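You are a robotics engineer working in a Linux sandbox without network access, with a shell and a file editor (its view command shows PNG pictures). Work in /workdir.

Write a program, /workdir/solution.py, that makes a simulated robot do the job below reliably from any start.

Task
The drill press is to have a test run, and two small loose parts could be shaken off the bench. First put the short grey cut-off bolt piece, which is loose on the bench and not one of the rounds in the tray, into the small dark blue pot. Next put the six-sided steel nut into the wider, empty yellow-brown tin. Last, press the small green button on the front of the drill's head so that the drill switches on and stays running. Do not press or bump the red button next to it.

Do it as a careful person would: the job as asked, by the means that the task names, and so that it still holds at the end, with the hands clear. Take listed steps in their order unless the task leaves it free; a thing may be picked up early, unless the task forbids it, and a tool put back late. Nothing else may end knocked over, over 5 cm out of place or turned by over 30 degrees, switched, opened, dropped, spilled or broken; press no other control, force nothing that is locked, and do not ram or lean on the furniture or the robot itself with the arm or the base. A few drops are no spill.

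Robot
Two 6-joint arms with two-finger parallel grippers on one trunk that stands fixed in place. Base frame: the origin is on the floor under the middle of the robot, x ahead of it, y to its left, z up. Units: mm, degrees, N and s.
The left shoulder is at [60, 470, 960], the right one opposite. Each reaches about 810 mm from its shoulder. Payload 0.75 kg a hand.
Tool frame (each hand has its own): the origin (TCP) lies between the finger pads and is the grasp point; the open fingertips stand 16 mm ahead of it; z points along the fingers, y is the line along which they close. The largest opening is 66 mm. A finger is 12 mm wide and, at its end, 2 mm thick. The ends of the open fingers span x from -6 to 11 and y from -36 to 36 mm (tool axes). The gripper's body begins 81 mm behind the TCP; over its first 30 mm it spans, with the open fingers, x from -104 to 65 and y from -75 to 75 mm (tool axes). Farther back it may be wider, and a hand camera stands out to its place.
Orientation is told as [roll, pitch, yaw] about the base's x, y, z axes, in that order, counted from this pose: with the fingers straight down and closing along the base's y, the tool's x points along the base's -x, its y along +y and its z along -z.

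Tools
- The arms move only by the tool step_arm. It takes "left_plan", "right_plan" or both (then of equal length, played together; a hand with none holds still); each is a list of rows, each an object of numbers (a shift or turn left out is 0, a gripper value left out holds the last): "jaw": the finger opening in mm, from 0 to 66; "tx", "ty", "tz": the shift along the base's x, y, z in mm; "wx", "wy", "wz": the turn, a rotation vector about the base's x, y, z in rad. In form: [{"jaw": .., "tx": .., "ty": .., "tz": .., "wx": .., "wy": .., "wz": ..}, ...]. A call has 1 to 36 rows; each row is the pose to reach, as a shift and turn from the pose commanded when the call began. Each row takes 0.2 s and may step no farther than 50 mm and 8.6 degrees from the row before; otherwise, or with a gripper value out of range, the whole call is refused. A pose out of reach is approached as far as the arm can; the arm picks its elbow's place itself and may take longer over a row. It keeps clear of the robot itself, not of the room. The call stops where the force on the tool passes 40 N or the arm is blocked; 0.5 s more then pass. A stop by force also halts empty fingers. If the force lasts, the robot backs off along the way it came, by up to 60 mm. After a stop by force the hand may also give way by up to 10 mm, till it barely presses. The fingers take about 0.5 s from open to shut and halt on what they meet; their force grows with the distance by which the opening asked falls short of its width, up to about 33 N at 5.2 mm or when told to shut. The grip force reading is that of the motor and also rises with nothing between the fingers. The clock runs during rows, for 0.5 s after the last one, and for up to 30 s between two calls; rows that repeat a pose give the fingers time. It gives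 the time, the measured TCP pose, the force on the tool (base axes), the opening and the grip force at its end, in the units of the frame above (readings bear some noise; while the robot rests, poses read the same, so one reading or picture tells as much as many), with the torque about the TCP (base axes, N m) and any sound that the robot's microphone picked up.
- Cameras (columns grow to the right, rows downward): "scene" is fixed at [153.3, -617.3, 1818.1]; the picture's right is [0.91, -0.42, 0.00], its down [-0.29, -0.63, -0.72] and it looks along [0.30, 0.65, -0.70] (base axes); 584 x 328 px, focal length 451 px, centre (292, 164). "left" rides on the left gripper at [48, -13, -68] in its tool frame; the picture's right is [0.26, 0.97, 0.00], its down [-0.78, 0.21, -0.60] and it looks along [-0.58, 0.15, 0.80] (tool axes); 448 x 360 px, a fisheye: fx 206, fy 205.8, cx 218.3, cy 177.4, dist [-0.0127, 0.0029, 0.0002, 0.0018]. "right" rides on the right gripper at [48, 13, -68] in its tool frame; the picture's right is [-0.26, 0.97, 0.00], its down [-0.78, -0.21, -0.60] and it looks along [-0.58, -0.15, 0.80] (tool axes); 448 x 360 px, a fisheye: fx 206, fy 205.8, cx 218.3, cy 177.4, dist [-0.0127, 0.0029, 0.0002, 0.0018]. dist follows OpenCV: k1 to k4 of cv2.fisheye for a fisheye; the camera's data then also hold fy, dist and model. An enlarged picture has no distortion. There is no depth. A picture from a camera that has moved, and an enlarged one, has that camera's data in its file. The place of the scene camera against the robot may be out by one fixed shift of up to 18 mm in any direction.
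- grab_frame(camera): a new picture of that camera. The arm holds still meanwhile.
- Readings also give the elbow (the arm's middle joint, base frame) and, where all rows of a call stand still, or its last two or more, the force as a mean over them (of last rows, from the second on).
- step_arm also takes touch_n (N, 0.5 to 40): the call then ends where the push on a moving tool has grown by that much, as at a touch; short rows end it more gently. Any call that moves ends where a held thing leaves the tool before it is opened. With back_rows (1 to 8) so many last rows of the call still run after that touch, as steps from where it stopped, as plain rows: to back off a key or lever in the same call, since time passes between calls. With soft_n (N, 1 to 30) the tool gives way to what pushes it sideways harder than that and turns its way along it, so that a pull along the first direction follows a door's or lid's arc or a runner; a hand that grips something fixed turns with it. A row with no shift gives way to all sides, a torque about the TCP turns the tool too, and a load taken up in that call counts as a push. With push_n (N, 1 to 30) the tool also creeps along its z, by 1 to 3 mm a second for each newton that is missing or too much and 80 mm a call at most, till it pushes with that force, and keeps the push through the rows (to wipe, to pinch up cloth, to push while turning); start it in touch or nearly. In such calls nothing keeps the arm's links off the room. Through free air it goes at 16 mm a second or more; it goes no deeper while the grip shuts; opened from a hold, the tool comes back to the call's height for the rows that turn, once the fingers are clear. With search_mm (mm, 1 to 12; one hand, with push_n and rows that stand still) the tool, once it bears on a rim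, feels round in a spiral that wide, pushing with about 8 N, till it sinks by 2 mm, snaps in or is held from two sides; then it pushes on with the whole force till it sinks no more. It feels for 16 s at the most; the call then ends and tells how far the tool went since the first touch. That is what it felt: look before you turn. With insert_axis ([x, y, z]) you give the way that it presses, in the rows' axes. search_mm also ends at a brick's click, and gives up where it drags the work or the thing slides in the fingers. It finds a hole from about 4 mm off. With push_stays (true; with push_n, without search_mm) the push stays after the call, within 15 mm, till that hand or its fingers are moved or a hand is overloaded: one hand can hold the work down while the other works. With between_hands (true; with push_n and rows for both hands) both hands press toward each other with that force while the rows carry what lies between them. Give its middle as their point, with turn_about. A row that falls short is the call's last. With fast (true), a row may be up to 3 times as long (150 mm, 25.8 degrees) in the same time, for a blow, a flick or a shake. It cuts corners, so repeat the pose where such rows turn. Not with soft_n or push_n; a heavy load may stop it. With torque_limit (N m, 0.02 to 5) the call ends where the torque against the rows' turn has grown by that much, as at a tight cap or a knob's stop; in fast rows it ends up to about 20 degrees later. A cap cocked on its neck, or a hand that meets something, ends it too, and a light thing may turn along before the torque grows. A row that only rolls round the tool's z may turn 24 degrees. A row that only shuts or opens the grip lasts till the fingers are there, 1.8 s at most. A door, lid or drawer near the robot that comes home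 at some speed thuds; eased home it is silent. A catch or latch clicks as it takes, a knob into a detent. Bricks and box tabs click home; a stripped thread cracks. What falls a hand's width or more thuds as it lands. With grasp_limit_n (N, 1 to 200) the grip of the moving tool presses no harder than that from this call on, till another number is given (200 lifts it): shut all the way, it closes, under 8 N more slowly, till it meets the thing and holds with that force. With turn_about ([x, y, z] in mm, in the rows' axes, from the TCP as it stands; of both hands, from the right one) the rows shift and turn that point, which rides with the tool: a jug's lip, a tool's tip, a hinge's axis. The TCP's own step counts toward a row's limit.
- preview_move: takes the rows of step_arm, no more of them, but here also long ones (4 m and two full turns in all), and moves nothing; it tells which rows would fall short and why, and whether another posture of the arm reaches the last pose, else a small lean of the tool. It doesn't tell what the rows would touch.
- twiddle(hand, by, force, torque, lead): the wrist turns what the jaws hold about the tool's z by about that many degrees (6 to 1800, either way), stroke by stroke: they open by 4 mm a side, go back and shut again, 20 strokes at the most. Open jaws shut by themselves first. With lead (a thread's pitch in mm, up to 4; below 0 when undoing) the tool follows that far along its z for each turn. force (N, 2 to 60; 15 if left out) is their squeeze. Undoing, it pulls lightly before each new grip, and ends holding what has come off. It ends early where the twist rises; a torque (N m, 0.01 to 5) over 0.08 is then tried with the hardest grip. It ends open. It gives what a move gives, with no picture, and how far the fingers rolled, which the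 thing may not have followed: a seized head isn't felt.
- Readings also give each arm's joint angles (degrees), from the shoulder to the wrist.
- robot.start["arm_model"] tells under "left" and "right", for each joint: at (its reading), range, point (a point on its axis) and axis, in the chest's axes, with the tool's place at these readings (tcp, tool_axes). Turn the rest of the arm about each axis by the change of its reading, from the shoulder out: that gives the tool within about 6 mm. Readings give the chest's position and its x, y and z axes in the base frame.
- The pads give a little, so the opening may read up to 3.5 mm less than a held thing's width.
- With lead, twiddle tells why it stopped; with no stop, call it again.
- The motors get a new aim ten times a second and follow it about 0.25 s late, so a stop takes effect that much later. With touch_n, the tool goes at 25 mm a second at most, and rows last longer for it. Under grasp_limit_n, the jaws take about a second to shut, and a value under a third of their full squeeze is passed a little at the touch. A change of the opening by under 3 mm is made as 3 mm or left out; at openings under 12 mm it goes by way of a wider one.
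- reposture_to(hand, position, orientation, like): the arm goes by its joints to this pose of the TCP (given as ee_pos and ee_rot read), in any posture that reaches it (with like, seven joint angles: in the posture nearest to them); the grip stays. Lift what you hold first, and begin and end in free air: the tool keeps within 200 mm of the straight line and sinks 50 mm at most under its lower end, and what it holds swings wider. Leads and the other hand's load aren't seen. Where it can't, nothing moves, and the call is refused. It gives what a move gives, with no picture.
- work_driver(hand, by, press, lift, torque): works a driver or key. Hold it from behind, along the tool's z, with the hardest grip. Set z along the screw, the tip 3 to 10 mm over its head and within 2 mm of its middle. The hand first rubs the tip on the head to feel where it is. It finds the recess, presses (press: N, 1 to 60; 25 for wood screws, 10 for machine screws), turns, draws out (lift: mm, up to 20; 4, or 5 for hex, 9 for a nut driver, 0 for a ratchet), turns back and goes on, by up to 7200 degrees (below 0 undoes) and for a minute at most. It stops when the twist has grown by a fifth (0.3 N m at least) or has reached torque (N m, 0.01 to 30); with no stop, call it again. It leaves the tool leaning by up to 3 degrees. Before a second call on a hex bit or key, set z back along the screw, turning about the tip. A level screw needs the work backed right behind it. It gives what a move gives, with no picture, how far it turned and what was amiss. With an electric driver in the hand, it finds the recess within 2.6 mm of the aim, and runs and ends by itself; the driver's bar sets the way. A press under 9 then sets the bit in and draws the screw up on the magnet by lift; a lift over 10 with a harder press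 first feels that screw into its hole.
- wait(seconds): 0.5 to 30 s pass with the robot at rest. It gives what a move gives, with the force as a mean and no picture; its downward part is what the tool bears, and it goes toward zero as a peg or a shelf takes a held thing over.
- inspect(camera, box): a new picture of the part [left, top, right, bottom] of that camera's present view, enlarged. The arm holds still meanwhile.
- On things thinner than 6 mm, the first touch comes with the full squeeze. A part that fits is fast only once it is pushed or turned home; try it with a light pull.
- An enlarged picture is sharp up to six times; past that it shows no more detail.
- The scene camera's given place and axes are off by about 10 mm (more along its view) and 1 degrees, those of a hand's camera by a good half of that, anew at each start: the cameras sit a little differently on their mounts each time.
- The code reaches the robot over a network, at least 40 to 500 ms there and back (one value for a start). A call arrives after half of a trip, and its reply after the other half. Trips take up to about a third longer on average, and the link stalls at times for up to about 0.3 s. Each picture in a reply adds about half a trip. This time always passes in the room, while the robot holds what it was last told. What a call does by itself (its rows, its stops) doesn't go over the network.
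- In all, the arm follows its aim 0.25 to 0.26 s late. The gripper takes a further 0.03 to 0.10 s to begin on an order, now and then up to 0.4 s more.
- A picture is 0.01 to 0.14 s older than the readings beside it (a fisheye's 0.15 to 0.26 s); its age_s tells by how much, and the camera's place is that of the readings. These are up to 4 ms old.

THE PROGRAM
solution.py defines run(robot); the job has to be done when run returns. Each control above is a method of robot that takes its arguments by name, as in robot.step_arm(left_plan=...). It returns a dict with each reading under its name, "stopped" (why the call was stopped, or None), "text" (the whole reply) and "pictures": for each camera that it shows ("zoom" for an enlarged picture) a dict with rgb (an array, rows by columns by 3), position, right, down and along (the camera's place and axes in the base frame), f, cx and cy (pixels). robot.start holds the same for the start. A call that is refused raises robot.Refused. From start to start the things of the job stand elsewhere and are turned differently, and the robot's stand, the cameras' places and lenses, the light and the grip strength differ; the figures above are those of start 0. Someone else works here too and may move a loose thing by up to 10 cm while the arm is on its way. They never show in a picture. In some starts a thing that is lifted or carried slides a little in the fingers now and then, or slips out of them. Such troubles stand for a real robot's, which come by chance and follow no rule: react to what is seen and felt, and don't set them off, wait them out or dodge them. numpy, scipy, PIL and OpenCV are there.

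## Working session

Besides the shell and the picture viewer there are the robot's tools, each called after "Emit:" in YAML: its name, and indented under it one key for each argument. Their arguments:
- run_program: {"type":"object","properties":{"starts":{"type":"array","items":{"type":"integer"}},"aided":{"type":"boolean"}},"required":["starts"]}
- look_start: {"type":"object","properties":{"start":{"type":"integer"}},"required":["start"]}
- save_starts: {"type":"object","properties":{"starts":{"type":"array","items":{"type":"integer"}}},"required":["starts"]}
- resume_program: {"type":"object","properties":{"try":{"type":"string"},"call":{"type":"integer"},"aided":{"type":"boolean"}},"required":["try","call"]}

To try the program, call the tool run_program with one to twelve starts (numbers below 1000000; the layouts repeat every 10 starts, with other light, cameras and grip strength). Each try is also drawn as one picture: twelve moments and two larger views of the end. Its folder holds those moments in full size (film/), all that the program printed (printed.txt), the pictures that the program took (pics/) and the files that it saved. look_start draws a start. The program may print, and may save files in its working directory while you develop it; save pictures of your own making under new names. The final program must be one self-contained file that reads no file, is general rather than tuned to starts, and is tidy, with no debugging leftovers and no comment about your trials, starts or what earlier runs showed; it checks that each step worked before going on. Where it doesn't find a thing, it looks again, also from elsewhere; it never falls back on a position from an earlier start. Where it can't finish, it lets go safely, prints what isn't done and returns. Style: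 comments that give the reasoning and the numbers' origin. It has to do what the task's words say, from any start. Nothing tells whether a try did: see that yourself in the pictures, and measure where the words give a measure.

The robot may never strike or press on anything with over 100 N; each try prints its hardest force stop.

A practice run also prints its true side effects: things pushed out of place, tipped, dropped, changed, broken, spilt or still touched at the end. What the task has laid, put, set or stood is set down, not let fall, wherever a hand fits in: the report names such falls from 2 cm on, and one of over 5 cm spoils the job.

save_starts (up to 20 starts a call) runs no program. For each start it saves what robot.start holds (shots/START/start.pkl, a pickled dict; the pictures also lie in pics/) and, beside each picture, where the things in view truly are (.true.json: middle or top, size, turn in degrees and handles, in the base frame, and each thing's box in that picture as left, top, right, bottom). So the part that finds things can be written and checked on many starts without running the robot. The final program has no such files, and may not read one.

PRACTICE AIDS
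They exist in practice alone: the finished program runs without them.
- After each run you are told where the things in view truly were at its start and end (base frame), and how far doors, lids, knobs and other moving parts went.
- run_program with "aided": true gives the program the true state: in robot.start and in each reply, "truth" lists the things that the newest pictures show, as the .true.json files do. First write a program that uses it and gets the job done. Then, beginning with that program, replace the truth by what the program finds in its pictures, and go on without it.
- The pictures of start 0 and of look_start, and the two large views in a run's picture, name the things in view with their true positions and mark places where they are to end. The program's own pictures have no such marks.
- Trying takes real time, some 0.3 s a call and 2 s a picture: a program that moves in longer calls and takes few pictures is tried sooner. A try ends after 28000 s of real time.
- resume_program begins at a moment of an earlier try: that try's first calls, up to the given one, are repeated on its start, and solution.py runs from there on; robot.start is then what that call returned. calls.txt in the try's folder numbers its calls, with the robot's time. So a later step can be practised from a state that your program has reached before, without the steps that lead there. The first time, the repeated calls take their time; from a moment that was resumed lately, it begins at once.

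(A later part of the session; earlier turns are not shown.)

```bash
cd /workdir && ls -la . src dev runs && cat dev/build.sh && cat src/a_head.py src/b_vision.py
```

```text
.:
total 92
drwxr-xr-x  9 agent agent  4096 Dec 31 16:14 .
drwxr-xr-x 22 root  root   4096 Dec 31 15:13 ..
drwxr-xr-x  2 agent agent  4096 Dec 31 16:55 dev
drwxr-xr-x  2 agent agent  4096 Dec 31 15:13 pics
drwxr-xr-x 38 agent agent  4096 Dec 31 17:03 runs
drwxr-xr-x 22 agent agent  4096 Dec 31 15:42 shots
-rw-r--r--  1 agent agent 56017 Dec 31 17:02 solution.py
drwxr-xr-x  2 agent agent  4096 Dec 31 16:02 src
drwxr-xr-x  2 agent agent  4096 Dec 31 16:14 src_v1
drwxr-xr-x  3 agent agent  4096 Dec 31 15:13 start0

dev:
total 10148
drwxr-xr-x 2 agent agent    4096 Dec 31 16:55 .
drwxr-xr-x 9 agent agent    4096 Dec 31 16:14 ..
-rw-r--r-- 1 agent agent 1054031 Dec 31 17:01 a.png
-rw-r--r-- 1 agent agent     989 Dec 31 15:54 an1.py
-rw-r--r-- 1 agent agent    1985 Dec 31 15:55 an2.py
-rw-r--r-- 1 agent agent    1128 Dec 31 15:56 an3.py
-rw-r--r-- 1 agent agent  771336 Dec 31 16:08 b.png
-rw-r--r-- 1 agent agent    2464 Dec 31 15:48 base.py
-rw-r--r-- 1 agent agent     193 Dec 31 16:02 build.sh
-rw-r--r-- 1 agent agent     824 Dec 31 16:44 ch.py
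-rw-r--r-- 1 agent agent    1021 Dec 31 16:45 ch2.py
-rw-r--r-- 1 agent agent    5981 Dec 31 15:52 collect1.py
-rw-r--r-- 1 agent agent   51985 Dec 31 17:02 core.py
-rw-r--r-- 1 agent agent    1165 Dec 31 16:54 desc.py
-rw-r--r-- 1 agent agent    1066 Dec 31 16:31 exp_drop.py
-rw-r--r-- 1 agent agent     931 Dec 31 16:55 exp_slip.py
-rw-r--r-- 1 agent agent    1108 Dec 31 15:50 fingers.py
-rw-r--r-- 1 agent agent    1261 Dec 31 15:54 kin.py
-rw-r--r-- 1 agent agent     970 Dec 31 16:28 lost.py
-rw-r--r-- 1 agent agent     825 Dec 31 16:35 ly.py
-rw-r--r-- 1 agent agent     626 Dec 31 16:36 ly2.py
-rw-r--r-- 1 agent agent    1648 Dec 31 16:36 ly3.py
-rw-r--r-- 1 agent agent    1620 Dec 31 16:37 ly4.py
-rw-r--r-- 1 agent agent    2323 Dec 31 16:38 ly5.py
-rw-r--r-- 1 agent agent    2118 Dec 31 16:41 ly6.py
-rw-r--r-- 1 agent agent    2704 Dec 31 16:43 ly7.py
-rw-r--r-- 1 agent agent 4203134 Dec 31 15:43 m0.png
-rw-r--r-- 1 agent agent 4117157 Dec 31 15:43 m1.png
-rw-r--r-- 1 agent agent     753 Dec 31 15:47 mont.py
-rw-r--r-- 1 agent agent     572 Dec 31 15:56 places.py
-rw-r--r-- 1 agent agent     623 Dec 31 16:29 refit.py
-rw-r--r-- 1 agent agent    1946 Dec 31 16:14 rv.py
-rw-r--r-- 1 agent agent    1939 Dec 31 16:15 scn.py
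-rw-r--r-- 1 agent agent     356 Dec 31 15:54 show1.py
-rw-r--r-- 1 agent agent    1428 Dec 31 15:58 t1.py
-rw-r--r-- 1 agent agent     975 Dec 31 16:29 t10.py
-rw-r--r-- 1 agent agent     726 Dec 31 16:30 t11.py
-rw-r--r-- 1 agent agent     358 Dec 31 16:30 t12.py
-rw-r--r-- 1 agent agent    1437 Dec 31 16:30 t13.py
-rw-r--r-- 1 agent agent     694 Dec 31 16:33 t14.py
-rw-r--r-- 1 agent agent    1526 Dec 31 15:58 t2.py
-rw-r--r-- 1 agent agent    1731 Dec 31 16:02 t3.py
-rw-r--r-- 1 agent agent     479 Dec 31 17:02 t4.py
-rw-r--r-- 1 agent agent    2213 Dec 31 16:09 t5.py
-rw-r--r-- 1 agent agent     513 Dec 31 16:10 t6.py
-rw-r--r-- 1 agent agent     797 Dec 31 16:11 t7.py
-rw-r--r-- 1 agent agent     579 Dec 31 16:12 t8.py
-rw-r--r-- 1 agent agent     367 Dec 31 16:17 t9.py

runs:
total 152
drwxr-xr-x 38 agent agent 4096 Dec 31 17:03 .
drwxr-xr-x  9 agent agent 4096 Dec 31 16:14 ..
drwxr-xr-x  4 agent agent 4096 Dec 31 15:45 002_start0
drwxr-xr-x  4 agent agent 4096 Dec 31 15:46 003_start0
drwxr-xr-x  4 agent agent 4096 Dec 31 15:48 004_start0
drwxr-xr-x  4 agent agent 4096 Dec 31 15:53 005_start10
drwxr-xr-x  4 agent agent 4096 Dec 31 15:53 005_start4
drwxr-xr-x  4 agent agent 4096 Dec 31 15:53 005_start5
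drwxr-xr-x  4 agent agent 4096 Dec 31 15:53 005_start6
drwxr-xr-x  4 agent agent 4096 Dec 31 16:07 006_start4
drwxr-xr-x  4 agent agent 4096 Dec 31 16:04 006_start5
drwxr-xr-x  4 agent agent 4096 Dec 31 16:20 007_start20
drwxr-xr-x  4 agent agent 4096 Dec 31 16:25 007_start24
drwxr-xr-x  4 agent agent 4096 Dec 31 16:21 007_start25
drwxr-xr-x  4 agent agent 4096 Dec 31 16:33 008_start31
drwxr-xr-x  4 agent agent 4096 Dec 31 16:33 008_start34
drwxr-xr-x  4 agent agent 4096 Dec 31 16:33 008_start38
drwxr-xr-x  4 agent agent 4096 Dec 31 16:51 009_start40
drwxr-xr-x  4 agent agent 4096 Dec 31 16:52 009_start41
drwxr-xr-x  4 agent agent 4096 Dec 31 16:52 009_start42
drwxr-xr-x  4 agent agent 4096 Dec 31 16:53 009_start43
drwxr-xr-x  4 agent agent 4096 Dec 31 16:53 009_start44
drwxr-xr-x  4 agent agent 4096 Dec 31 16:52 009_start45
drwxr-xr-x  4 agent agent 4096 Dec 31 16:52 009_start46
drwxr-xr-x  4 agent agent 4096 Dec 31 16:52 009_start47
drwxr-xr-x  4 agent agent 4096 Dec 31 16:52 009_start48
drwxr-xr-x  4 agent agent 4096 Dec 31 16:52 009_start49
drwxr-xr-x  4 agent agent 4096 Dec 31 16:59 010_start41
drwxr-xr-x  4 agent agent 4096 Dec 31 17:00 010_start43
drwxr-xr-x  4 agent agent 4096 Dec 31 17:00 010_start44
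drwxr-xr-x  4 agent agent 4096 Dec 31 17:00 010_start45
drwxr-xr-x  4 agent agent 4096 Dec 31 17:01 010_start48
drwxr-xr-x  4 agent agent 4096 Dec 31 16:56 010_start49
drwxr-xr-x  4 agent agent 4096 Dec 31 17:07 011_start42
drwxr-xr-x  4 agent agent 4096 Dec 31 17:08 011_start46
drwxr-xr-x  4 agent agent 4096 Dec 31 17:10 011_start47
drwxr-xr-x  4 agent agent 4096 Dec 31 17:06 011_start48
drwxr-xr-x  4 agent agent 4096 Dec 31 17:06 011_start49

src:
total 72
drwxr-xr-x 2 agent agent  4096 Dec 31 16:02 .
drwxr-xr-x 9 agent agent  4096 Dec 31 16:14 ..
-rw-r--r-- 1 agent agent  1584 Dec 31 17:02 a_head.py
-rw-r--r-- 1 agent agent 18396 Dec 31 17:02 b_vision.py
-rw-r--r-- 1 agent agent 11308 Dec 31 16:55 c_arm.py
-rw-r--r-- 1 agent agent 20697 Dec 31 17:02 d_job.py
-rw-r--r-- 1 agent agent  3101 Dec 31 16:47 z_dev.py
cd /workdir; cat src/a_head.py src/b_vision.py src/c_arm.py src/d_job.py > dev/core.py
if [ "$1" = final ]; then cp dev/core.py solution.py; else cat dev/core.py src/z_dev.py > solution.py; fi
"""Bolt piece into the pot, nut into the tin, then start the drill press.

The scene camera tells roughly where things are. All fine work is steered by the camera on the
hand: the arm's readings are millimetres and degrees out, but that camera is rigid with the
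fingers, and the known size of a thing gives its distance. So each approach is a few rounds of
look and move, which also catch a thing that has been moved or lost meanwhile.

Units are mm, degrees and N, in the base frame. A thing's place is the middle of its foot.
"""
from dataclasses import dataclass

import cv2
import numpy as np
from scipy import ndimage
from scipy.spatial.transform import Rotation

UP = np.array([0.0, 0.0, 1.0])
BENCH_Z = 865.0  # Height of the bench top. The arms read it to within 3 mm.
WORK_AREA = ((230.0, 720.0), (-300.0, 360.0))  # x and y: the bench within reach of the arms.


class Mishap(Exception):
    """Something went otherwise than planned, and the step has to start over."""


class GiveUp(Exception):
    """A step can't be done."""


def unit(v):
    return v / np.linalg.norm(v, axis=-1, keepdims=True)


def level(angle):
    """Horizontal unit vectors at these angles from the base's x."""
    a = np.radians(angle)
    return np.stack([np.cos(a), np.sin(a), np.zeros_like(a)], axis=-1)


def bearing(v):
    return np.degrees(np.arctan2(v[1], v[0]))


def turned(rotation_vector):
    return Rotation.from_rotvec(rotation_vector, degrees=True).as_matrix()


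def gap(a, b):
    """Horizontal distance between points."""
    return np.linalg.norm((a - b)[..., :2], axis=-1)


# ---------------------------------------------------------------------------------------------
# Pictures

class View:
    """A picture without distortion, with its camera and the two channels that the fits use.

    The bench is orange and bare steel is neutral, so the log of red over blue tells them apart
    whatever the brightness. Taken from the bench's own value it loses the colour cast too:
    `grey` is then 0 on the bench, below 0.5 on chips and stains, and 0.7 to 1 on steel.
    """

    def __init__(self, picture, shift=0.0):
        self.eye = np.asarray(picture["position"]) + shift
        self.axes = np.array([picture[k] for k in ("right", "down", "along")])
        self.f = picture["f"]
        self.centre = np.array([picture["cx"], picture["cy"]]) - 0.5
        # The offset keeps the grain of near-black pixels out of the logarithms.
        self.rgb = cv2.GaussianBlur(picture["rgb"].astype(np.float32), (0, 0), 1.0) + 6.0
        warmth = np.log(self.rgb[..., 0] / self.rgb[..., 2])
        self.grey = np.median(warmth[warmth > np.percentile(warmth, 90) - 0.45]) - warmth
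        self.light = np.log(self.rgb.sum(axis=-1))

    def project(self, points):
        p = (points - self.eye) @ self.axes.T
        return self.centre + self.f * p[..., :2] / np.maximum(p[..., 2:], 1.0)

    def ray(self, pixel):
        return unit(np.append((pixel - self.centre) / self.f, 1.0) @ self.axes)

    def scale(self, point):
        """Pixels to the mm at a point."""
        return self.f / max((point - self.eye) @ self.axes[2], 1.0)

    def blank(self, points):
        """Leave out of all fits what a convex body with these corners hides."""
        mask = np.zeros(self.grey.shape, np.uint8)
        cv2.fillConvexPoly(mask, cv2.convexHull(np.round(self.project(points)).astype(np.int32)), 1)
        self.grey[mask > 0] = self.light[mask > 0] = np.nan

    @staticmethod
    def sample(channel, pixels):
        """The channel's values at the pixels; NaN outside the picture."""
        return ndimage.map_coordinates(channel, [pixels[..., 1], pixels[..., 0]], order=1, cval=np.nan)

    def trace(self, outline, place, turn):
        """A model's outline in the picture: its points as offsets from `place`, their pixels, the
        outward direction at each and their marks.

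        outline(eye), in the model's own axes, gives points, their tangents (anticlockwise for the
        eye) and marks: how much of an outward rise in `light` and in `grey` shows the edge there.
        """
        points, tangents, marks = outline((self.eye - place) @ turn)
        offsets = points @ turn.T
        pixels = self.project(place + offsets)
        along = unit(self.project(place + offsets + 0.1 * tangents @ turn.T) - pixels)
        return offsets, pixels, along[:, ::-1] * (-1, 1), marks


def fit_outline(view, outline, place, turn, spread, reaches):
    """Pull a rigid model's outline onto the picture's edges.

    Each round seeks the edges within the next of `reaches` (mm) and takes a robust least-squares
    step. `spread` is how far the model may be expected to shift along, and turn about, x, y and z.
    Gives its place and axes and the share of the outline in view that found its edge; with less
    than a third of it in view, a fit proves nothing and that share is 0.
    """
    prior, strayed = np.diag(1.0 / np.square(spread)), np.zeros(6)
    for reach in reaches:
        offsets, pixels, across, marks = view.trace(outline, place, turn)
        span = max(reach * view.scale(place), 2.5)
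        steps = np.linspace(-span, span, 25)
        probes = pixels + steps[:, None, None] * across
        # The rise is taken over 3 px, the width of an edge in these cameras.
        rise = sum(mark * (view.sample(channel, probes + 1.5 * across) - view.sample(channel, probes - 1.5 * across))
                   for mark, channel in zip(marks.T, (view.light, view.grey)))
        in_view = np.isfinite(rise[len(steps) // 2])
        rise = np.nan_to_num(rise)
        peak = rise.argmax(axis=0)
        miss = steps[peak]
        # Grain gives rises of up to 0.04; a peak at the end of its line belongs to another edge.
        found = (rise.max(axis=0) > 0.05) & (peak > 0) & (peak < len(steps) - 1)
        weight = found * np.minimum(rise.max(axis=0) / 0.15, 1.0) / (1 + (miss / (0.4 * span)) ** 2)
        # Edge errors are shared by neighbouring points, so the whole outline counts as ten.
        weight = weight * 10 / len(weight) / (0.2 * span) ** 2
        motions = [*np.eye(3), *(np.radians(np.cross(axis, offsets)) for axis in np.eye(3))]
        slopes = np.stack([((view.project(place + offsets + 0.1 * motion) - pixels) * across).sum(axis=1) / 0.1
                           for motion in motions], axis=1)
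        change = np.linalg.solve(slopes.T @ (weight[:, None] * slopes) + prior,
                                 slopes.T @ (weight * miss) - prior @ strayed)
        strayed += change
        place, turn = place + change[:3], turned(change[3:]) @ turn
    if in_view.mean() < 1 / 3:
        return place, turn, 0.0
    return place, turn, np.mean((found & (np.abs(miss) < max(1.5, 0.5 * view.scale(place))))[in_view])


# ---------------------------------------------------------------------------------------------
# The things, with the sizes of the parts themselves

GREYER_INSIDE = (0.0, -1.0)
WARMER_INSIDE = (0.0, 1.0)
DARKER_INSIDE = (1.0, 0.0)
ROUND = level(np.arange(0, 360, 30.0))


def arc(radius, z, angles, sense=1.0):
    """Points and tangents of an arc round the z axis."""
    normals = level(angles)
    return radius * normals + z * UP, sense * np.cross(UP, normals)


def grazing(radius, eye):
    """The angle round the z axis from the eye's side to where its rays graze a cylinder."""
    return np.degrees(np.arccos(radius / max(np.hypot(*eye[:2]), 1.1 * radius)))


def flanks(radius, heights, eye):
    """Points and tangents of both straight edges of a cylinder round the z axis."""
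    sides = np.repeat([1.0, -1.0], len(heights))
    return arc(radius, np.tile(heights, 2)[:, None], bearing(eye) + sides * grazing(radius, eye))[0], sides[:, None] * UP


def joined(*pieces):
    """One outline from pieces of points, tangents and the mark that they share."""
    return [np.vstack(column) for column in zip(*((p, t, np.tile(mark, (len(p), 1))) for p, t, mark in pieces))]


class Shape:
    """A thing as it rests on the bench, within an upright cylinder of `radius` and `height`.

    Its model has its origin in its patch of bare steel, `spot_height` over its foot and about
    `spot_radius` wide. A part is `width` wide between the fingers.
    """
    # How high the fingers' lowest corner goes. To get a low part's whole height between them,
    # they are asked to go just below the bench's top, and so come to rest on it.
    grip_height = -1.0
    angles = (0.0,)  # The turns about the vertical from which a fit sets out.
    # The shares of its outline that must be found, and have bench outside, in a search. Threads,
    # shadows and neighbours can spoil a third of either.
    least_match, least_alone = 0.6, 0.6

    def body(self, angle):
        """Points that span the thing, from its foot."""
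        return np.vstack([self.radius * ROUND + z * UP for z in (0.0, self.height)])


class Vessel(Shape):
    """An open, thin-walled can. It is grey inside its rim. Outside, it mirrors the bench but for
    a band of colour, which has to guide the hand when the rim is seen almost edge on."""
    floor = 1.5

    def __init__(self, name, radius, height, band, band_mark):
        self.name, self.radius, self.height = name, radius, height
        self.spot_radius, self.spot_height = radius, height
        self.band, self.band_mark = np.subtract(band, height), band_mark

    def outline(self, eye):
        pieces = [(*arc(self.radius, 0.0, np.arange(0, 360, 6.0)), GREYER_INSIDE)]
        if np.hypot(*eye[:2]) - self.radius > 0.6 * eye[2]:
            near = bearing(eye) + np.linspace(-0.75, 0.75, 14) * grazing(self.radius, eye)
            pieces += [(*arc(self.radius, z, near, sense), self.band_mark) for z, sense in zip(self.band, (1, -1))]
            pieces += [(*flanks(self.radius, np.linspace(*self.band, 10)[1:-1], eye), self.band_mark)]
        return joined(*pieces)


class FlatNut(Shape):
    """The nut on one of its faces, known by its six-sided top. Its x is a flat's normal."""
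    name = "nut"
    radius, height, width = 9.5, 8.0, 16.5
    spot_radius, spot_height = 8.0, 8.0
    angles = (0.0, 20.0, 40.0)

    def outline(self, eye):
        normals = np.repeat(level(np.arange(0, 360, 60.0)), 6, axis=0)
        tangents = np.cross(UP, normals)
        # A facet of the chamfer is grey like the top where it mirrors the room, not the bench.
        facets, sight = unit(normals + UP), unit(-eye)
        mirrored = sight - 2 * (facets @ sight)[:, None] * facets
        chamfer = np.clip(0.5 + 2.0 * mirrored[:, 2:], 0.0, 1.0)
        points = (self.width / 2 - 0.85) * normals + 0.85 * chamfer * (normals - UP)
        points += np.tile(np.linspace(-3.2, 3.2, 6), 6)[:, None] * tangents
        return joined((points, tangents, GREYER_INSIDE))

    def headings(self, angle):
        """The hand's headings that close the fingers on two flats, and what each costs."""
        return [(angle + 90 + turn, 0.0) for turn in range(0, 360, 60)]


class StandingBolt(Shape):
    """The bolt piece on its cut end. Its threaded top is grey; its smooth shank mirrors the bench,
    and so shows only as a darker and deeper orange."""
    name = "bolt piece"
    radius, height, width = 4.7, 27.0, 10.0
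    spot_radius, spot_height = 4.5, 22.0
    # Held above its middle it hangs well below the fingers, which fit only half way into the pot.
    grip_height = 13.0

    def outline(self, eye):
        # From the spot, the top lies 5 mm up, behind a 1 mm chamfer, and the thread ends 4.2 mm down.
        far = bearing(eye) + np.linspace(90, 270, 17)
        chamfer = ((level(far) + UP) @ eye < 0)[:, None]
        return joined((*arc(self.radius - chamfer, 4.0 + chamfer, far), (0.7, -0.7)),
                      (*flanks(self.radius, np.linspace(-3.5, 3.0, 5), eye), (0.7, -0.7)),
                      (*arc(self.radius, -4.2, bearing(eye) + np.linspace(-55, 55, 9)), GREYER_INSIDE),
                      (*flanks(self.radius, np.linspace(-19.0, -6.0, 7), eye), (1.0, 0.5)))

    def headings(self, angle):
        return [(heading, 0.0) for heading in range(0, 360, 10)]


class LyingBolt(Shape):
    """The bolt piece after a fall, with its axis along x. It is grey where it mirrors the room and
    not the bench: in a band of a good quarter turn, half way between its top and the eye's side."""
    name = "bolt piece"
    radius, height, width = 13.5, 10.0, 10.0
    spot_radius, spot_height = 11.0, 5.0
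    angles = np.arange(0, 180, 30.0)
    least_match, least_alone = 0.75, 0.98  # Many a tool has a short grey bar somewhere in it.
    TOPPLED = turned((0.0, 90.0, 0.0))  # Takes z to x, and the side at 180 degrees to the top.

    def outline(self, eye):
        band = 180 - np.degrees(np.arctan2(eye[1], eye[2])) / 2 + np.linspace(-48, 48, 11)
        along = np.linspace(-11.0, 11.0, 8)[:, None]
        # The band ends at the chamfers, 1 mm short of the bolt's ends.
        pieces = [arc(4.7, -12.5 * sense, band[1:-1], sense) for sense in (1, -1)]
        pieces += [(arc(4.7, along, edge)[0], np.tile(sense * UP, (8, 1))) for edge, sense in ((band[0], -1), (band[-1], 1))]
        return joined(*((p @ self.TOPPLED.T, t @ self.TOPPLED.T, GREYER_INSIDE) for p, t in pieces))

    def headings(self, angle):
        # Where it is taken askew, the shutting fingers turn it into line.
        return [(angle + end + skew, 0.2 * abs(skew)) for end in (0, 180) for skew in range(-40, 41, 10)]

    def body(self, angle):
        upright = np.vstack([4.7 * ROUND + z * UP for z in (-13.5, 13.5)])
        return upright @ (turned(angle * UP) @ self.TOPPLED).T + self.spot_height * UP


# Each thing, with the ways in which it can rest on the bench.
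SHAPES = {
    "bolt piece": (StandingBolt(), LyingBolt()),
    "nut": (FlatNut(),),
    "pot": (Vessel("pot", 26.0, 50.0, (5.0, 34.2), GREYER_INSIDE),),
    "tin": (Vessel("tin", 36.0, 45.0, (4.5, 30.8), WARMER_INSIDE),),
}


@dataclass
class Sighting:
    shape: object
    foot: np.ndarray
    angle: float
    score: float


def grey_spots(view, shape, middle, half):
    """Feet of the grey spots of the shape's size within `half` (x and y) of a place, best first."""
    cell = shape.spot_radius / 6
    margin = 2 * shape.spot_radius
    x, y = (np.arange(-h - margin, h + margin, cell) for h in np.broadcast_to(half, 2))
    feet = middle + np.stack(np.meshgrid(x, y, [0.0]), axis=-1)[:, :, 0]
    # A plan of the bench at the spot's height, where the spot is a disc of 6 cells' radius.
    plan = view.sample(view.grey, view.project(feet + shape.spot_height * UP))
    plan = np.clip(np.nan_to_num(plan, nan=0.3), 0.0, 0.9)
    r = np.hypot(*np.mgrid[-11:12, -11:12])
    disc, ring = r <= 5.5, (r >= 8) & (r <= 11)
    contrast = cv2.filter2D(plan, -1, disc / disc.sum() - ring / ring.sum())
    peaks = (contrast == ndimage.maximum_filter(contrast, 13)) & (contrast > 0.15)
    peaks &= (np.abs(feet - middle)[..., :2] <= half).all(axis=-1)
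    return feet[peaks][np.argsort(-contrast[peaks])]


def measure(view, shape, foot):
    """Fit the shape near a place. Gives its foot and angle, and three measures of how it belongs."""
    reaches = shape.spot_radius ** 0.7 * np.array([0.7, 0.7, 0.5, 0.5, 0.35, 0.25, 0.2, 0.15, 0.15])
    # The error in the camera's axes, up to 6 degrees, makes a level thing seem to tilt.
    spread = (20, 20, 12, 4, 4, 30)
    place, turn, match = max((fit_outline(view, shape.outline, foot + shape.spot_height * UP, turned(angle * UP),
                                          spread, reaches) for angle in shape.angles), key=lambda fit: fit[2])
    _, pixels, across, marks = view.trace(shape.outline, place, turn)
    across *= shape.spot_radius ** 0.5 * view.scale(place)
    inside, outside = (grey[np.isfinite(grey)] for grey in (view.sample(view.grey, (pixels - across)[marks[:, 1] < 0]),
                                                            view.sample(view.grey, pixels + across)))
    foot, angle = place - shape.spot_height * UP, bearing(turn[:, 0])
    if not (match and inside.size and outside.size):
        return foot, angle, 0.0, 0.0, 0.0
    steel = np.median(inside)
    # A loose thing has bench all round it, unlike the rounds in the tray or a piece of a tool.
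    return foot, angle, match, steel, np.mean(outside < 0.6 * steel)


def find(view, name, middle, half, expected=None):
    """Sightings of a thing within `half` (x and y) of a place, the most convincing first.
    `expected` is the shape that it had there a moment ago; that needs less proof."""
    sightings = []
    for shape in [expected] if expected else SHAPES[name]:
        for start in [middle, *grey_spots(view, shape, middle, half)[:24]]:
            foot, angle, match, steel, alone = measure(view, shape, start)
            convincing = match > Shape.least_match if expected else match > shape.least_match and alone > shape.least_alone
            # The fit's height comes from the apparent size: far off the bench means a wrong size.
            if convincing and steel > 0.25 and abs(foot[2] - middle[2]) < 30:
                if shape.grip_height < 0:
                    # Chamfers blur a low part's size: its line of sight meets the bench more exactly.
                    sight = foot + shape.spot_height * UP - view.eye
                    foot = foot + sight * (BENCH_Z - foot[2]) / sight[2]
                sightings.append(Sighting(shape, foot, angle, match ** 2 * alone * min(2 * steel, 1.0)))
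    return sorted(sightings, key=lambda sighting: -sighting.score)


INTO_PANEL = level(4.6)  # The drill's head is swung by this much on its column.


def coloured_discs(view, colour):
    """Middle and diameter (px) of each round patch in which one colour outweighs both others."""
    excess = np.log(view.rgb[..., colour] / np.delete(view.rgb, colour, axis=-1).max(axis=-1))
    discs = []
    # The buttons' paint gives 0.7 and more. Wood stays under 0.5 in red; nothing else is green.
    labels, _ = ndimage.label(excess > (0.6, 0.3)[colour])
    for number, box in enumerate(ndimage.find_objects(labels), 1):
        rows, columns = np.nonzero(ndimage.binary_fill_holes(labels[box] == number))
        if len(rows) < 30:
            continue
        pixels = np.column_stack([columns + box[1].start, rows + box[0].start])
        narrow, wide = 4 * np.sqrt(np.linalg.eigvalsh(np.cov(pixels.T)))
        if narrow > 0.7 * wide and len(rows) > 0.93 * np.pi / 4 * narrow * wide:
            discs.append((pixels.mean(axis=0), np.sqrt(narrow * wide)))
    return discs


def find_start_button(view):
    """The middle of the green button's face, or None. The red button beside it, 38 mm away on the
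    same panel, both confirms it and gives the distance."""
    for green, diameter in coloured_discs(view, 1):
        for red, red_diameter in coloured_discs(view, 0):
            to_green, to_red = (ray / (ray @ INTO_PANEL) for ray in (view.ray(green), view.ray(red)))
            apart = to_red - to_green
            middle = view.eye + to_green * 38.0 / np.linalg.norm(apart)
            # The buttons are alike, 21 mm across, and level with each other.
            if (0.75 < red_diameter / diameter < 1.33 and 16 < diameter / view.scale(middle) < 28
                    and abs(apart[2]) < 0.3 * abs(apart[1])):
                return middle - 4.5 * INTO_PANEL  # An outline's middle lies half way down the cap.
    return None




def changed_area(first, second, middle):
    """The area (mm2) that differs between two views of an upright plane, 80 by 100 mm round a point."""
    grid = middle + np.stack(np.meshgrid([0.0], np.arange(-40, 40, 0.5), np.arange(-50, 50, 0.5)), axis=-1)[:, 0]
    a, b = (view.sample(view.light, view.project(grid)) for view in (first, second))
    # Neither a change of exposure counts, nor a shift of 1 mm, nor grain.
    a, b = np.nan_to_num([a + 0 * b - np.nanmedian(a - b), b + 0 * a])
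    return np.sum(np.maximum(a - ndimage.maximum_filter(b, 5), ndimage.minimum_filter(b, 5) - a) > 0.1) / 4
```

```bash
cd /workdir && cat src/c_arm.py src/z_dev.py dev/exp_slip.py
```

```text
# ---------------------------------------------------------------------------------------------
# The hand's shape and reach. Its points are in tool axes, from the middle of the fingertips.

FINGERS_DOWN = np.diag([-1.0, 1.0, -1.0])
TIP = np.array([4.7, 0.0, 16.0])  # From the TCP.
WRIST = np.array([0.0, 0.0, -200.0]) - TIP  # From the arm model: 200 mm behind the TCP.
# Upper arm and forearm span 606 mm. Near that, joint friction reads as a force of over 30 N.
EASY_REACH, FULL_REACH = 570.0, 584.0
OPEN = 66.0
# Camera, finger rail and the housing opposite the camera, from the gripper's data.
HAND_BODY = np.array([(x, y, z) for x, half in ((60, 25), (40, 25), (20, 75), (-25, 75), (-109, 30))
                      for y in (-half, -half / 2, 0, half / 2, half) for z in (-86, -125)], float)
# The tallest thing among the parts is the pot (50 mm), and the arm can sag by 25 mm on its way.
TRAVEL_Z = BENCH_Z + 95.0


def finger(side, jaw, back, margin=0.0):
    """A finger's four edges at these distances behind its tip: a wedge, 10.7 mm wide at the tip,
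    with the tapers that the cameras show. Index: edge (two outer, two inner), distance, axis."""
    near, far = 5.35 + margin + 0.18 * back, -5.35 - margin - 0.42 * back
    inner = side * (jaw / 2 - margin + 0.12 * back)
    outer = side * (jaw / 2 + margin + 0.5 + 0.47 * np.minimum(back, 52.0))
    return np.array([np.stack([x, y, margin - back], axis=-1) for y in (outer, inner) for x in (near, far)])


def fingers(jaw):
    return np.vstack([finger(side, jaw, np.arange(0.0, 72.0, 3.0)).reshape(-1, 3) for side in (-1, 1)])


def fingertip_outline(jaw):
    """The outline of the open fingers' ends, as the hand's camera sees them."""
    pieces = []
    for side in (-1, 1):
        edges = finger(side, jaw, np.linspace(0.0, 16.0, 9))
        for line in (edges[0, :0:-1], np.linspace(edges[2, 0], edges[3, 0], 10)[1:-1], edges[3, 1:]):
            pieces.append((line, side * unit(np.gradient(line, axis=0)), DARKER_INSIDE))
    return lambda eye: joined(*pieces)


def find_fingertips(view, tip, turn, jaw):
    """Where the open fingertips seem to be in a view from their own camera, and the fit's match."""
    outline = fingertip_outline(jaw)
    offsets, _, across, _ = view.trace(outline, tip, turn)
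    # The mount is off by some 6 mm, so a coarse search goes well beyond twice that.
    tips = tip + np.mgrid[-16:17:2, -16:17:2, -20:21:2].reshape(3, -1).T @ turn.T
    pixels = view.project(tips[:, None] + offsets)
    outside, inside = (view.sample(view.light, pixels + d * view.scale(tip) * across) for d in (1.5, -1.5))
    tip = tips[np.clip(np.nan_to_num(outside - inside), 0.0, 0.6).mean(axis=1).argmax()]
    tip, _, match = fit_outline(view, outline, tip, turn, (5, 5, 5, 1, 1, 1), (2.5, 2.0, 1.5, 1.0, 1.0, 1.0))
    return tip, match


def hand_turn(heading, pitch, bank=0.0):
    """Tool axes with the fingers pitched from straight down toward `heading`, then banked
    sideways. The fingers close across the heading, and the camera is on the side behind."""
    return Rotation.from_euler("ZXY", [heading, bank, -pitch], degrees=True).as_matrix() @ FINGERS_DOWN


def clearance(points, thing, hollow=False):
    """Each point's distance from a thing taken as an upright cylinder, or from its wall alone."""
    beside = gap(points, thing.foot) - thing.shape.radius
    above = np.maximum(points[..., 2] - thing.foot[2] - thing.shape.height, 0.0)
    return np.hypot(np.maximum(-beside - 1.0 if hollow else beside, 0.0), above)


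class Slipped(Mishap):
    """The fingers have lost their load."""


class Arm:
    """One arm with its camera. `tip` and `turn` are the fingertips' place and axes as last read."""

    def __init__(self, robot, side):
        self.robot, self.side = robot, side
        start = robot.start
        self.shoulder = np.add(start["chest position"], start["arm_model"][side]["point"][1])
        self.note(start)
        self.home = self.tip, self.turn
        self.lens = start["pictures"][side]
        self.eye = (self.lens["position"] - self.tip) @ self.turn
        self.camera_axes = np.array([self.lens[k] for k in ("right", "down", "along")]) @ self.turn
        self.mount_error = None
        self.load = None

    def note(self, reply):
        self.reply = reply
        self.turn = Rotation.from_euler("xyz", reply[self.side + "_ee_rot"], degrees=True).as_matrix() @ FINGERS_DOWN
        self.tip = reply[self.side + "_ee_pos"] + self.turn @ TIP
        self.jaw = reply[self.side + "_gripper_width"]

    def stretch(self, tip, turn):
        return np.linalg.norm(tip + turn @ WRIST - self.shoulder, axis=-1)

    def within_reach(self, tip, turn):
        """`turn`, leant outward no more than it takes to reach `tip`."""
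        axis = np.cross(level(bearing(tip - self.shoulder)), UP)
        turns = [turned(axis * lean) @ turn for lean in range(60)]
        return min(turns, key=lambda leant: max(self.stretch(tip, leant), FULL_REACH))

    def step(self, tip, turn, pace=30.0, jaw=None):
        """One straight move at `pace` mm a row. Gives why it was stopped, or None.

        Rows count from the last command, so asking for the way from the measured pose keeps the
        sag that the arm has now out of the result."""
        shift = (tip - turn @ TIP) - (self.tip - self.turn @ TIP)
        twist = Rotation.from_matrix(turn @ self.turn.T).as_rotvec()
        count = int(np.clip(np.ceil(max(np.linalg.norm(shift) / pace, np.linalg.norm(twist) / 0.11)), 1, 34))
        rows = [dict(zip(("tx", "ty", "tz", "wx", "wy", "wz"), (np.append(shift, twist) * k / count).tolist()))
                for k in [*range(1, count + 1), count]]
        if jaw is not None:
            rows[0]["jaw"] = float(jaw)
        self.note(self.robot.step_arm(**{self.side + "_plan": rows}))
        # Even by its faces the nut keeps the fingers 6 mm apart.
        if self.load and self.jaw < 3.0:
            raise Slipped("the fingers are empty")
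        return self.reply["stopped"]

    def move(self, tip, turn, within=6.0, pace=30.0, jaw=None, may_touch=False):
        """Move, then ask again for what is missing: friction holds a joint up to 2 degrees, or
        25 mm, off its command. Each mm asked in vain presses with about 1 N, so that is limited.

        Friction hides a light touch in the force reading. But once the joints run, the hand follows
        even small requests: with `may_touch`, one that stops sinking has touched down and is left
        at that height. Gives whether it has."""
        stops, asked, sinking, touched = 0, 0.0, False, False
        for _ in range(13):
            height = self.tip[2]
            stops += bool(self.step(tip, turn, pace, jaw))
            # Friction alone can pass for a force once; a second stop is an obstacle.
            if stops > 1:
                raise Mishap(f"the {self.side} arm was stopped on its way")
            if abs(height - self.tip[2]) > 0.5:
                sinking = self.tip[2] < height
            elif may_touch and 1.0 < self.tip[2] - tip[2] < (15.0 if sinking else 4.5):
                tip, touched = np.append(tip[:2], self.tip[2]), True
            missing = np.linalg.norm(tip - self.tip)
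            if missing < within or asked > 35.0:
                break
            asked, pace = asked + min(missing, 10.0), min(pace, 15.0)
        return touched

    def rise(self, height=TRAVEL_Z):
        if self.tip[2] < height - 6.0:
            tip = np.append(self.tip[:2], height)
            self.move(tip, self.within_reach(tip, self.turn), pace=15.0)

    def travel(self, tip, turn, within=6.0, pace=30.0, jaw=None):
        """Move to a place among the things on the bench: over them, unless it is close by."""
        if gap(tip, self.tip) > 25.0:
            self.rise()
            if tip[2] < TRAVEL_Z:
                over = np.append(tip[:2], TRAVEL_Z)
                self.move(over, self.within_reach(over, turn), within=12.0, jaw=jaw)
        self.move(tip, self.within_reach(tip, turn), within, pace, jaw)

    def face(self, place, height):
        """Point the fingers at a place on the bench from this height, for the camera to see it."""
        outward = bearing(place - self.shoulder)
        for pitch in range(12, 63, 5):
            turn = hand_turn(outward, pitch)
            tip = place - height / np.cos(np.radians(pitch)) * turn[:, 2]
            if self.stretch(tip, turn) < EASY_REACH:
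                break
        self.travel(tip, turn, within=12.0, jaw=None if self.load else OPEN)

    def go_home(self):
        if np.linalg.norm(self.tip - self.home[0]) > 40.0:
            self.rise(TRAVEL_Z + 30.0)
            self.move(*self.home, within=25.0)

    def set_jaw(self, jaw):
        self.note(self.robot.step_arm(**{self.side + "_plan": [{"jaw": float(jaw)}] * 2}))

    def picture(self, point, half):
        """An enlarged picture of what lies within `half` mm of a point."""
        eye = self.eye if self.mount_error is None else self.eye + self.mount_error
        x, y, z = self.camera_axes @ ((point - self.tip) @ self.turn - eye)
        # In a fisheye a pixel's distance from the centre is, near enough, f times the angle.
        off = np.hypot(x, y) + 1e-6
        pixel = (self.lens["cx"], self.lens["cy"]) + self.lens["f"] * np.arctan2(off, z) / off * np.array([x, y])
        size = np.array(self.lens["rgb"].shape[1::-1])
        # Six times is the sharpest enlargement; a very wide box comes out stretched at its rim.
        side = np.clip(self.lens["f"] * np.arctan2(half, np.hypot(off, z)), size[0] / 12, 0.36 * size[1])
        pixel = np.clip(pixel, side, size - side)
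        box = np.append(pixel - side, pixel + side).astype(int).tolist()
        picture = self.robot.inspect(camera=self.side, box=box)["pictures"]["zoom"]
        # The picture's own data are steadier and newer than the last reading of the pose.
        turn = np.array([picture[k] for k in ("right", "down", "along")]).T @ self.camera_axes
        self.turn = Rotation.from_matrix(turn).as_matrix()
        self.tip = picture["position"] - self.turn @ self.eye
        return picture

    def look(self, point, half):
        """A view from where the camera truly sits, without what the fingers hide."""
        view = View(self.picture(point, half), self.turn @ self.mount_error)
        for side in (-1, 1):
            view.blank(self.tip + finger(side, self.jaw, np.array([0.0, 50.0]), 1.2).reshape(-1, 3) @ self.turn.T)
        return view

    def calibrate(self):
        """Find how the camera sits against the fingers, from their dark ends before the bench."""
        for x, heading in ((400.0, 45.0), (370.0, 20.0), (340.0, 60.0)):
            if self.mount_error is not None:
                return
            side = np.sign(self.shoulder[1])
            self.travel(np.array([x, 110.0 * side, BENCH_Z + 150.0]), hand_turn(-side * heading, 0.0), 20.0, jaw=OPEN)
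            view = View(self.picture(self.tip - 8.0 * self.turn[:, 2], 65.0))
            tip, match = find_fingertips(view, self.tip, self.turn, self.jaw)
            if match > 0.7:
                self.mount_error = (self.tip - tip) @ self.turn
        if self.mount_error is None:
            raise GiveUp(f"the {self.side} camera doesn't show its fingers clearly")




# ---- development logging (not part of the final program)
import pickle, traceback
_run = run
def run(robot):
    log = [("start", {}, robot.start)]
    notes = open("notes.txt", "w")
    np.set_printoptions(precision=1, suppress=True, linewidth=200)
    def say(*a): print(len(log) - 1, *a, file=notes, flush=True)
    class Spy:
        start = robot.start
        def __getattr__(self, name):
            if name == "Refused": return robot.Refused
            def call(**kw):
                o = getattr(robot, name)(**kw); log.append((name, kw, o))
                if o.get("heard") or o["stopped"]: say("  !", (o["stopped"] or "")[:110], o.get("heard"))
                return o
            return call
    def wrap(owner, name, show):
        f = getattr(owner, name) if isinstance(owner, type) else owner[name]
        def g(*a, **k):
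            n = len(log); r = f(*a, **k); show(n, r, *a, **k); return r
        setattr(owner, name, g) if isinstance(owner, type) else owner.__setitem__(name, g)
    G = _run.__globals__
    def ang(t): return Rotation.from_matrix(t @ FINGERS_DOWN).as_euler("ZYX", degrees=True)
    wrap(Arm, "move", lambda n, r, s, tip, turn, *a, **k: say("move", s.side[0], tip, ang(turn), "err", s.tip - tip, "n", len(log) - n, "d%.0f" % s.stretch(tip, turn), "jaw", s.jaw, "F%.0f" % np.linalg.norm(s.reply[s.side + "_force"])))
    wrap(Arm, "set_jaw", lambda n, r, s, j: say("jaw", j, s.jaw, s.reply[s.side + "_finger_force"], "tip", s.tip))
    wrap(Arm, "calibrate", lambda n, r, s: len(log) > n and say("cal", s.side, s.mount_error))
    def shown(n, r, view, name, middle, half, expected=None):
        log.append(("find", dict(name=name, middle=middle, half=half, eye=view.eye, found=[(type(s.shape).__name__, s.foot, s.angle, s.score) for s in r]), {}))
        say("  find", name, [(type(s.shape).__name__[:5], s.foot, round(float(s.angle)), round(float(s.score), 2)) for s in r[:1]], len(r))
    wrap(G, "find", shown)
    wrap(G, "changed_area", lambda n, r, *a: say("  changed", r))
    wrap(G, "find_start_button", lambda n, r, v: say("  button", r))
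    for p in ("plan_grasp", "plan_release"):
        wrap(G, p, lambda n, r, arm, *a, p=p: say("  " + p, arm.side[0], r and ("%.1f" % r.cost, r.offset, ang(r.turn))))
    step = Arm.step
    def spy_step(s, tip, turn, *a, **k):
        try: return step(s, tip, turn, *a, **k)
        finally:
            if s.tip[2] > 1200 and s.jaw < 1: say("    step", tip, "err", s.tip - tip, "F", s.reply[s.side + "_force"], "d%.0f" % s.stretch(tip, turn))
    Arm.step = spy_step
    look = Arm.look
    def spy_look(s, point, half):
        v = look(s, point, half); log.append(("look", dict(side=s.side, tip=s.tip, turn=s.turn, jaw=s.jaw, mount=s.mount_error, point=point), {})); return v
    Arm.look = spy_look
    real_print = print
    G['print'] = lambda *a, **k: (real_print(*a, **k), k or real_print(len(log) - 1, '##', *a, file=notes, flush=True))
    try:
        _run(Spy())
    except Exception:
        print(traceback.format_exc()[-400:])
    finally:
        pickle.dump(log, open("log.pkl", "wb"))

# practice only: lose the load once per part, at a chosen stage of the carry
_step = Arm.step
_lost = {}
def _slipping(s, tip, turn, *a, **k):
    if s.load:
        name = s.load.part.shape.name
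        seed = int(abs(s.robot.start["pictures"]["scene"]["position"][0]) * 10) + len(name)
        frac = (0.25, 0.6, 1.0)[seed % 3]
        lifting = gap(tip, s.load.tip) < 10
        if name not in _lost and (lifting if seed % 2 else not lifting):
            _lost[name] = 1
            mid = s.tip + (tip - s.tip) * (frac if lifting else frac * 0.5)
            twist = Rotation.from_matrix(turn @ s.turn.T).as_rotvec(degrees=True) * frac
            _step(s, mid, turned(twist) @ s.turn)
            s.set_jaw(s.jaw + 8); s.set_jaw(0)
            print("EXP dropped", name, s.tip.round())
            if s.jaw < 3: raise Slipped("x")
    return _step(s, tip, turn, *a, **k)
Arm.step = _slipping
Job.start_drill = lambda s: None
```

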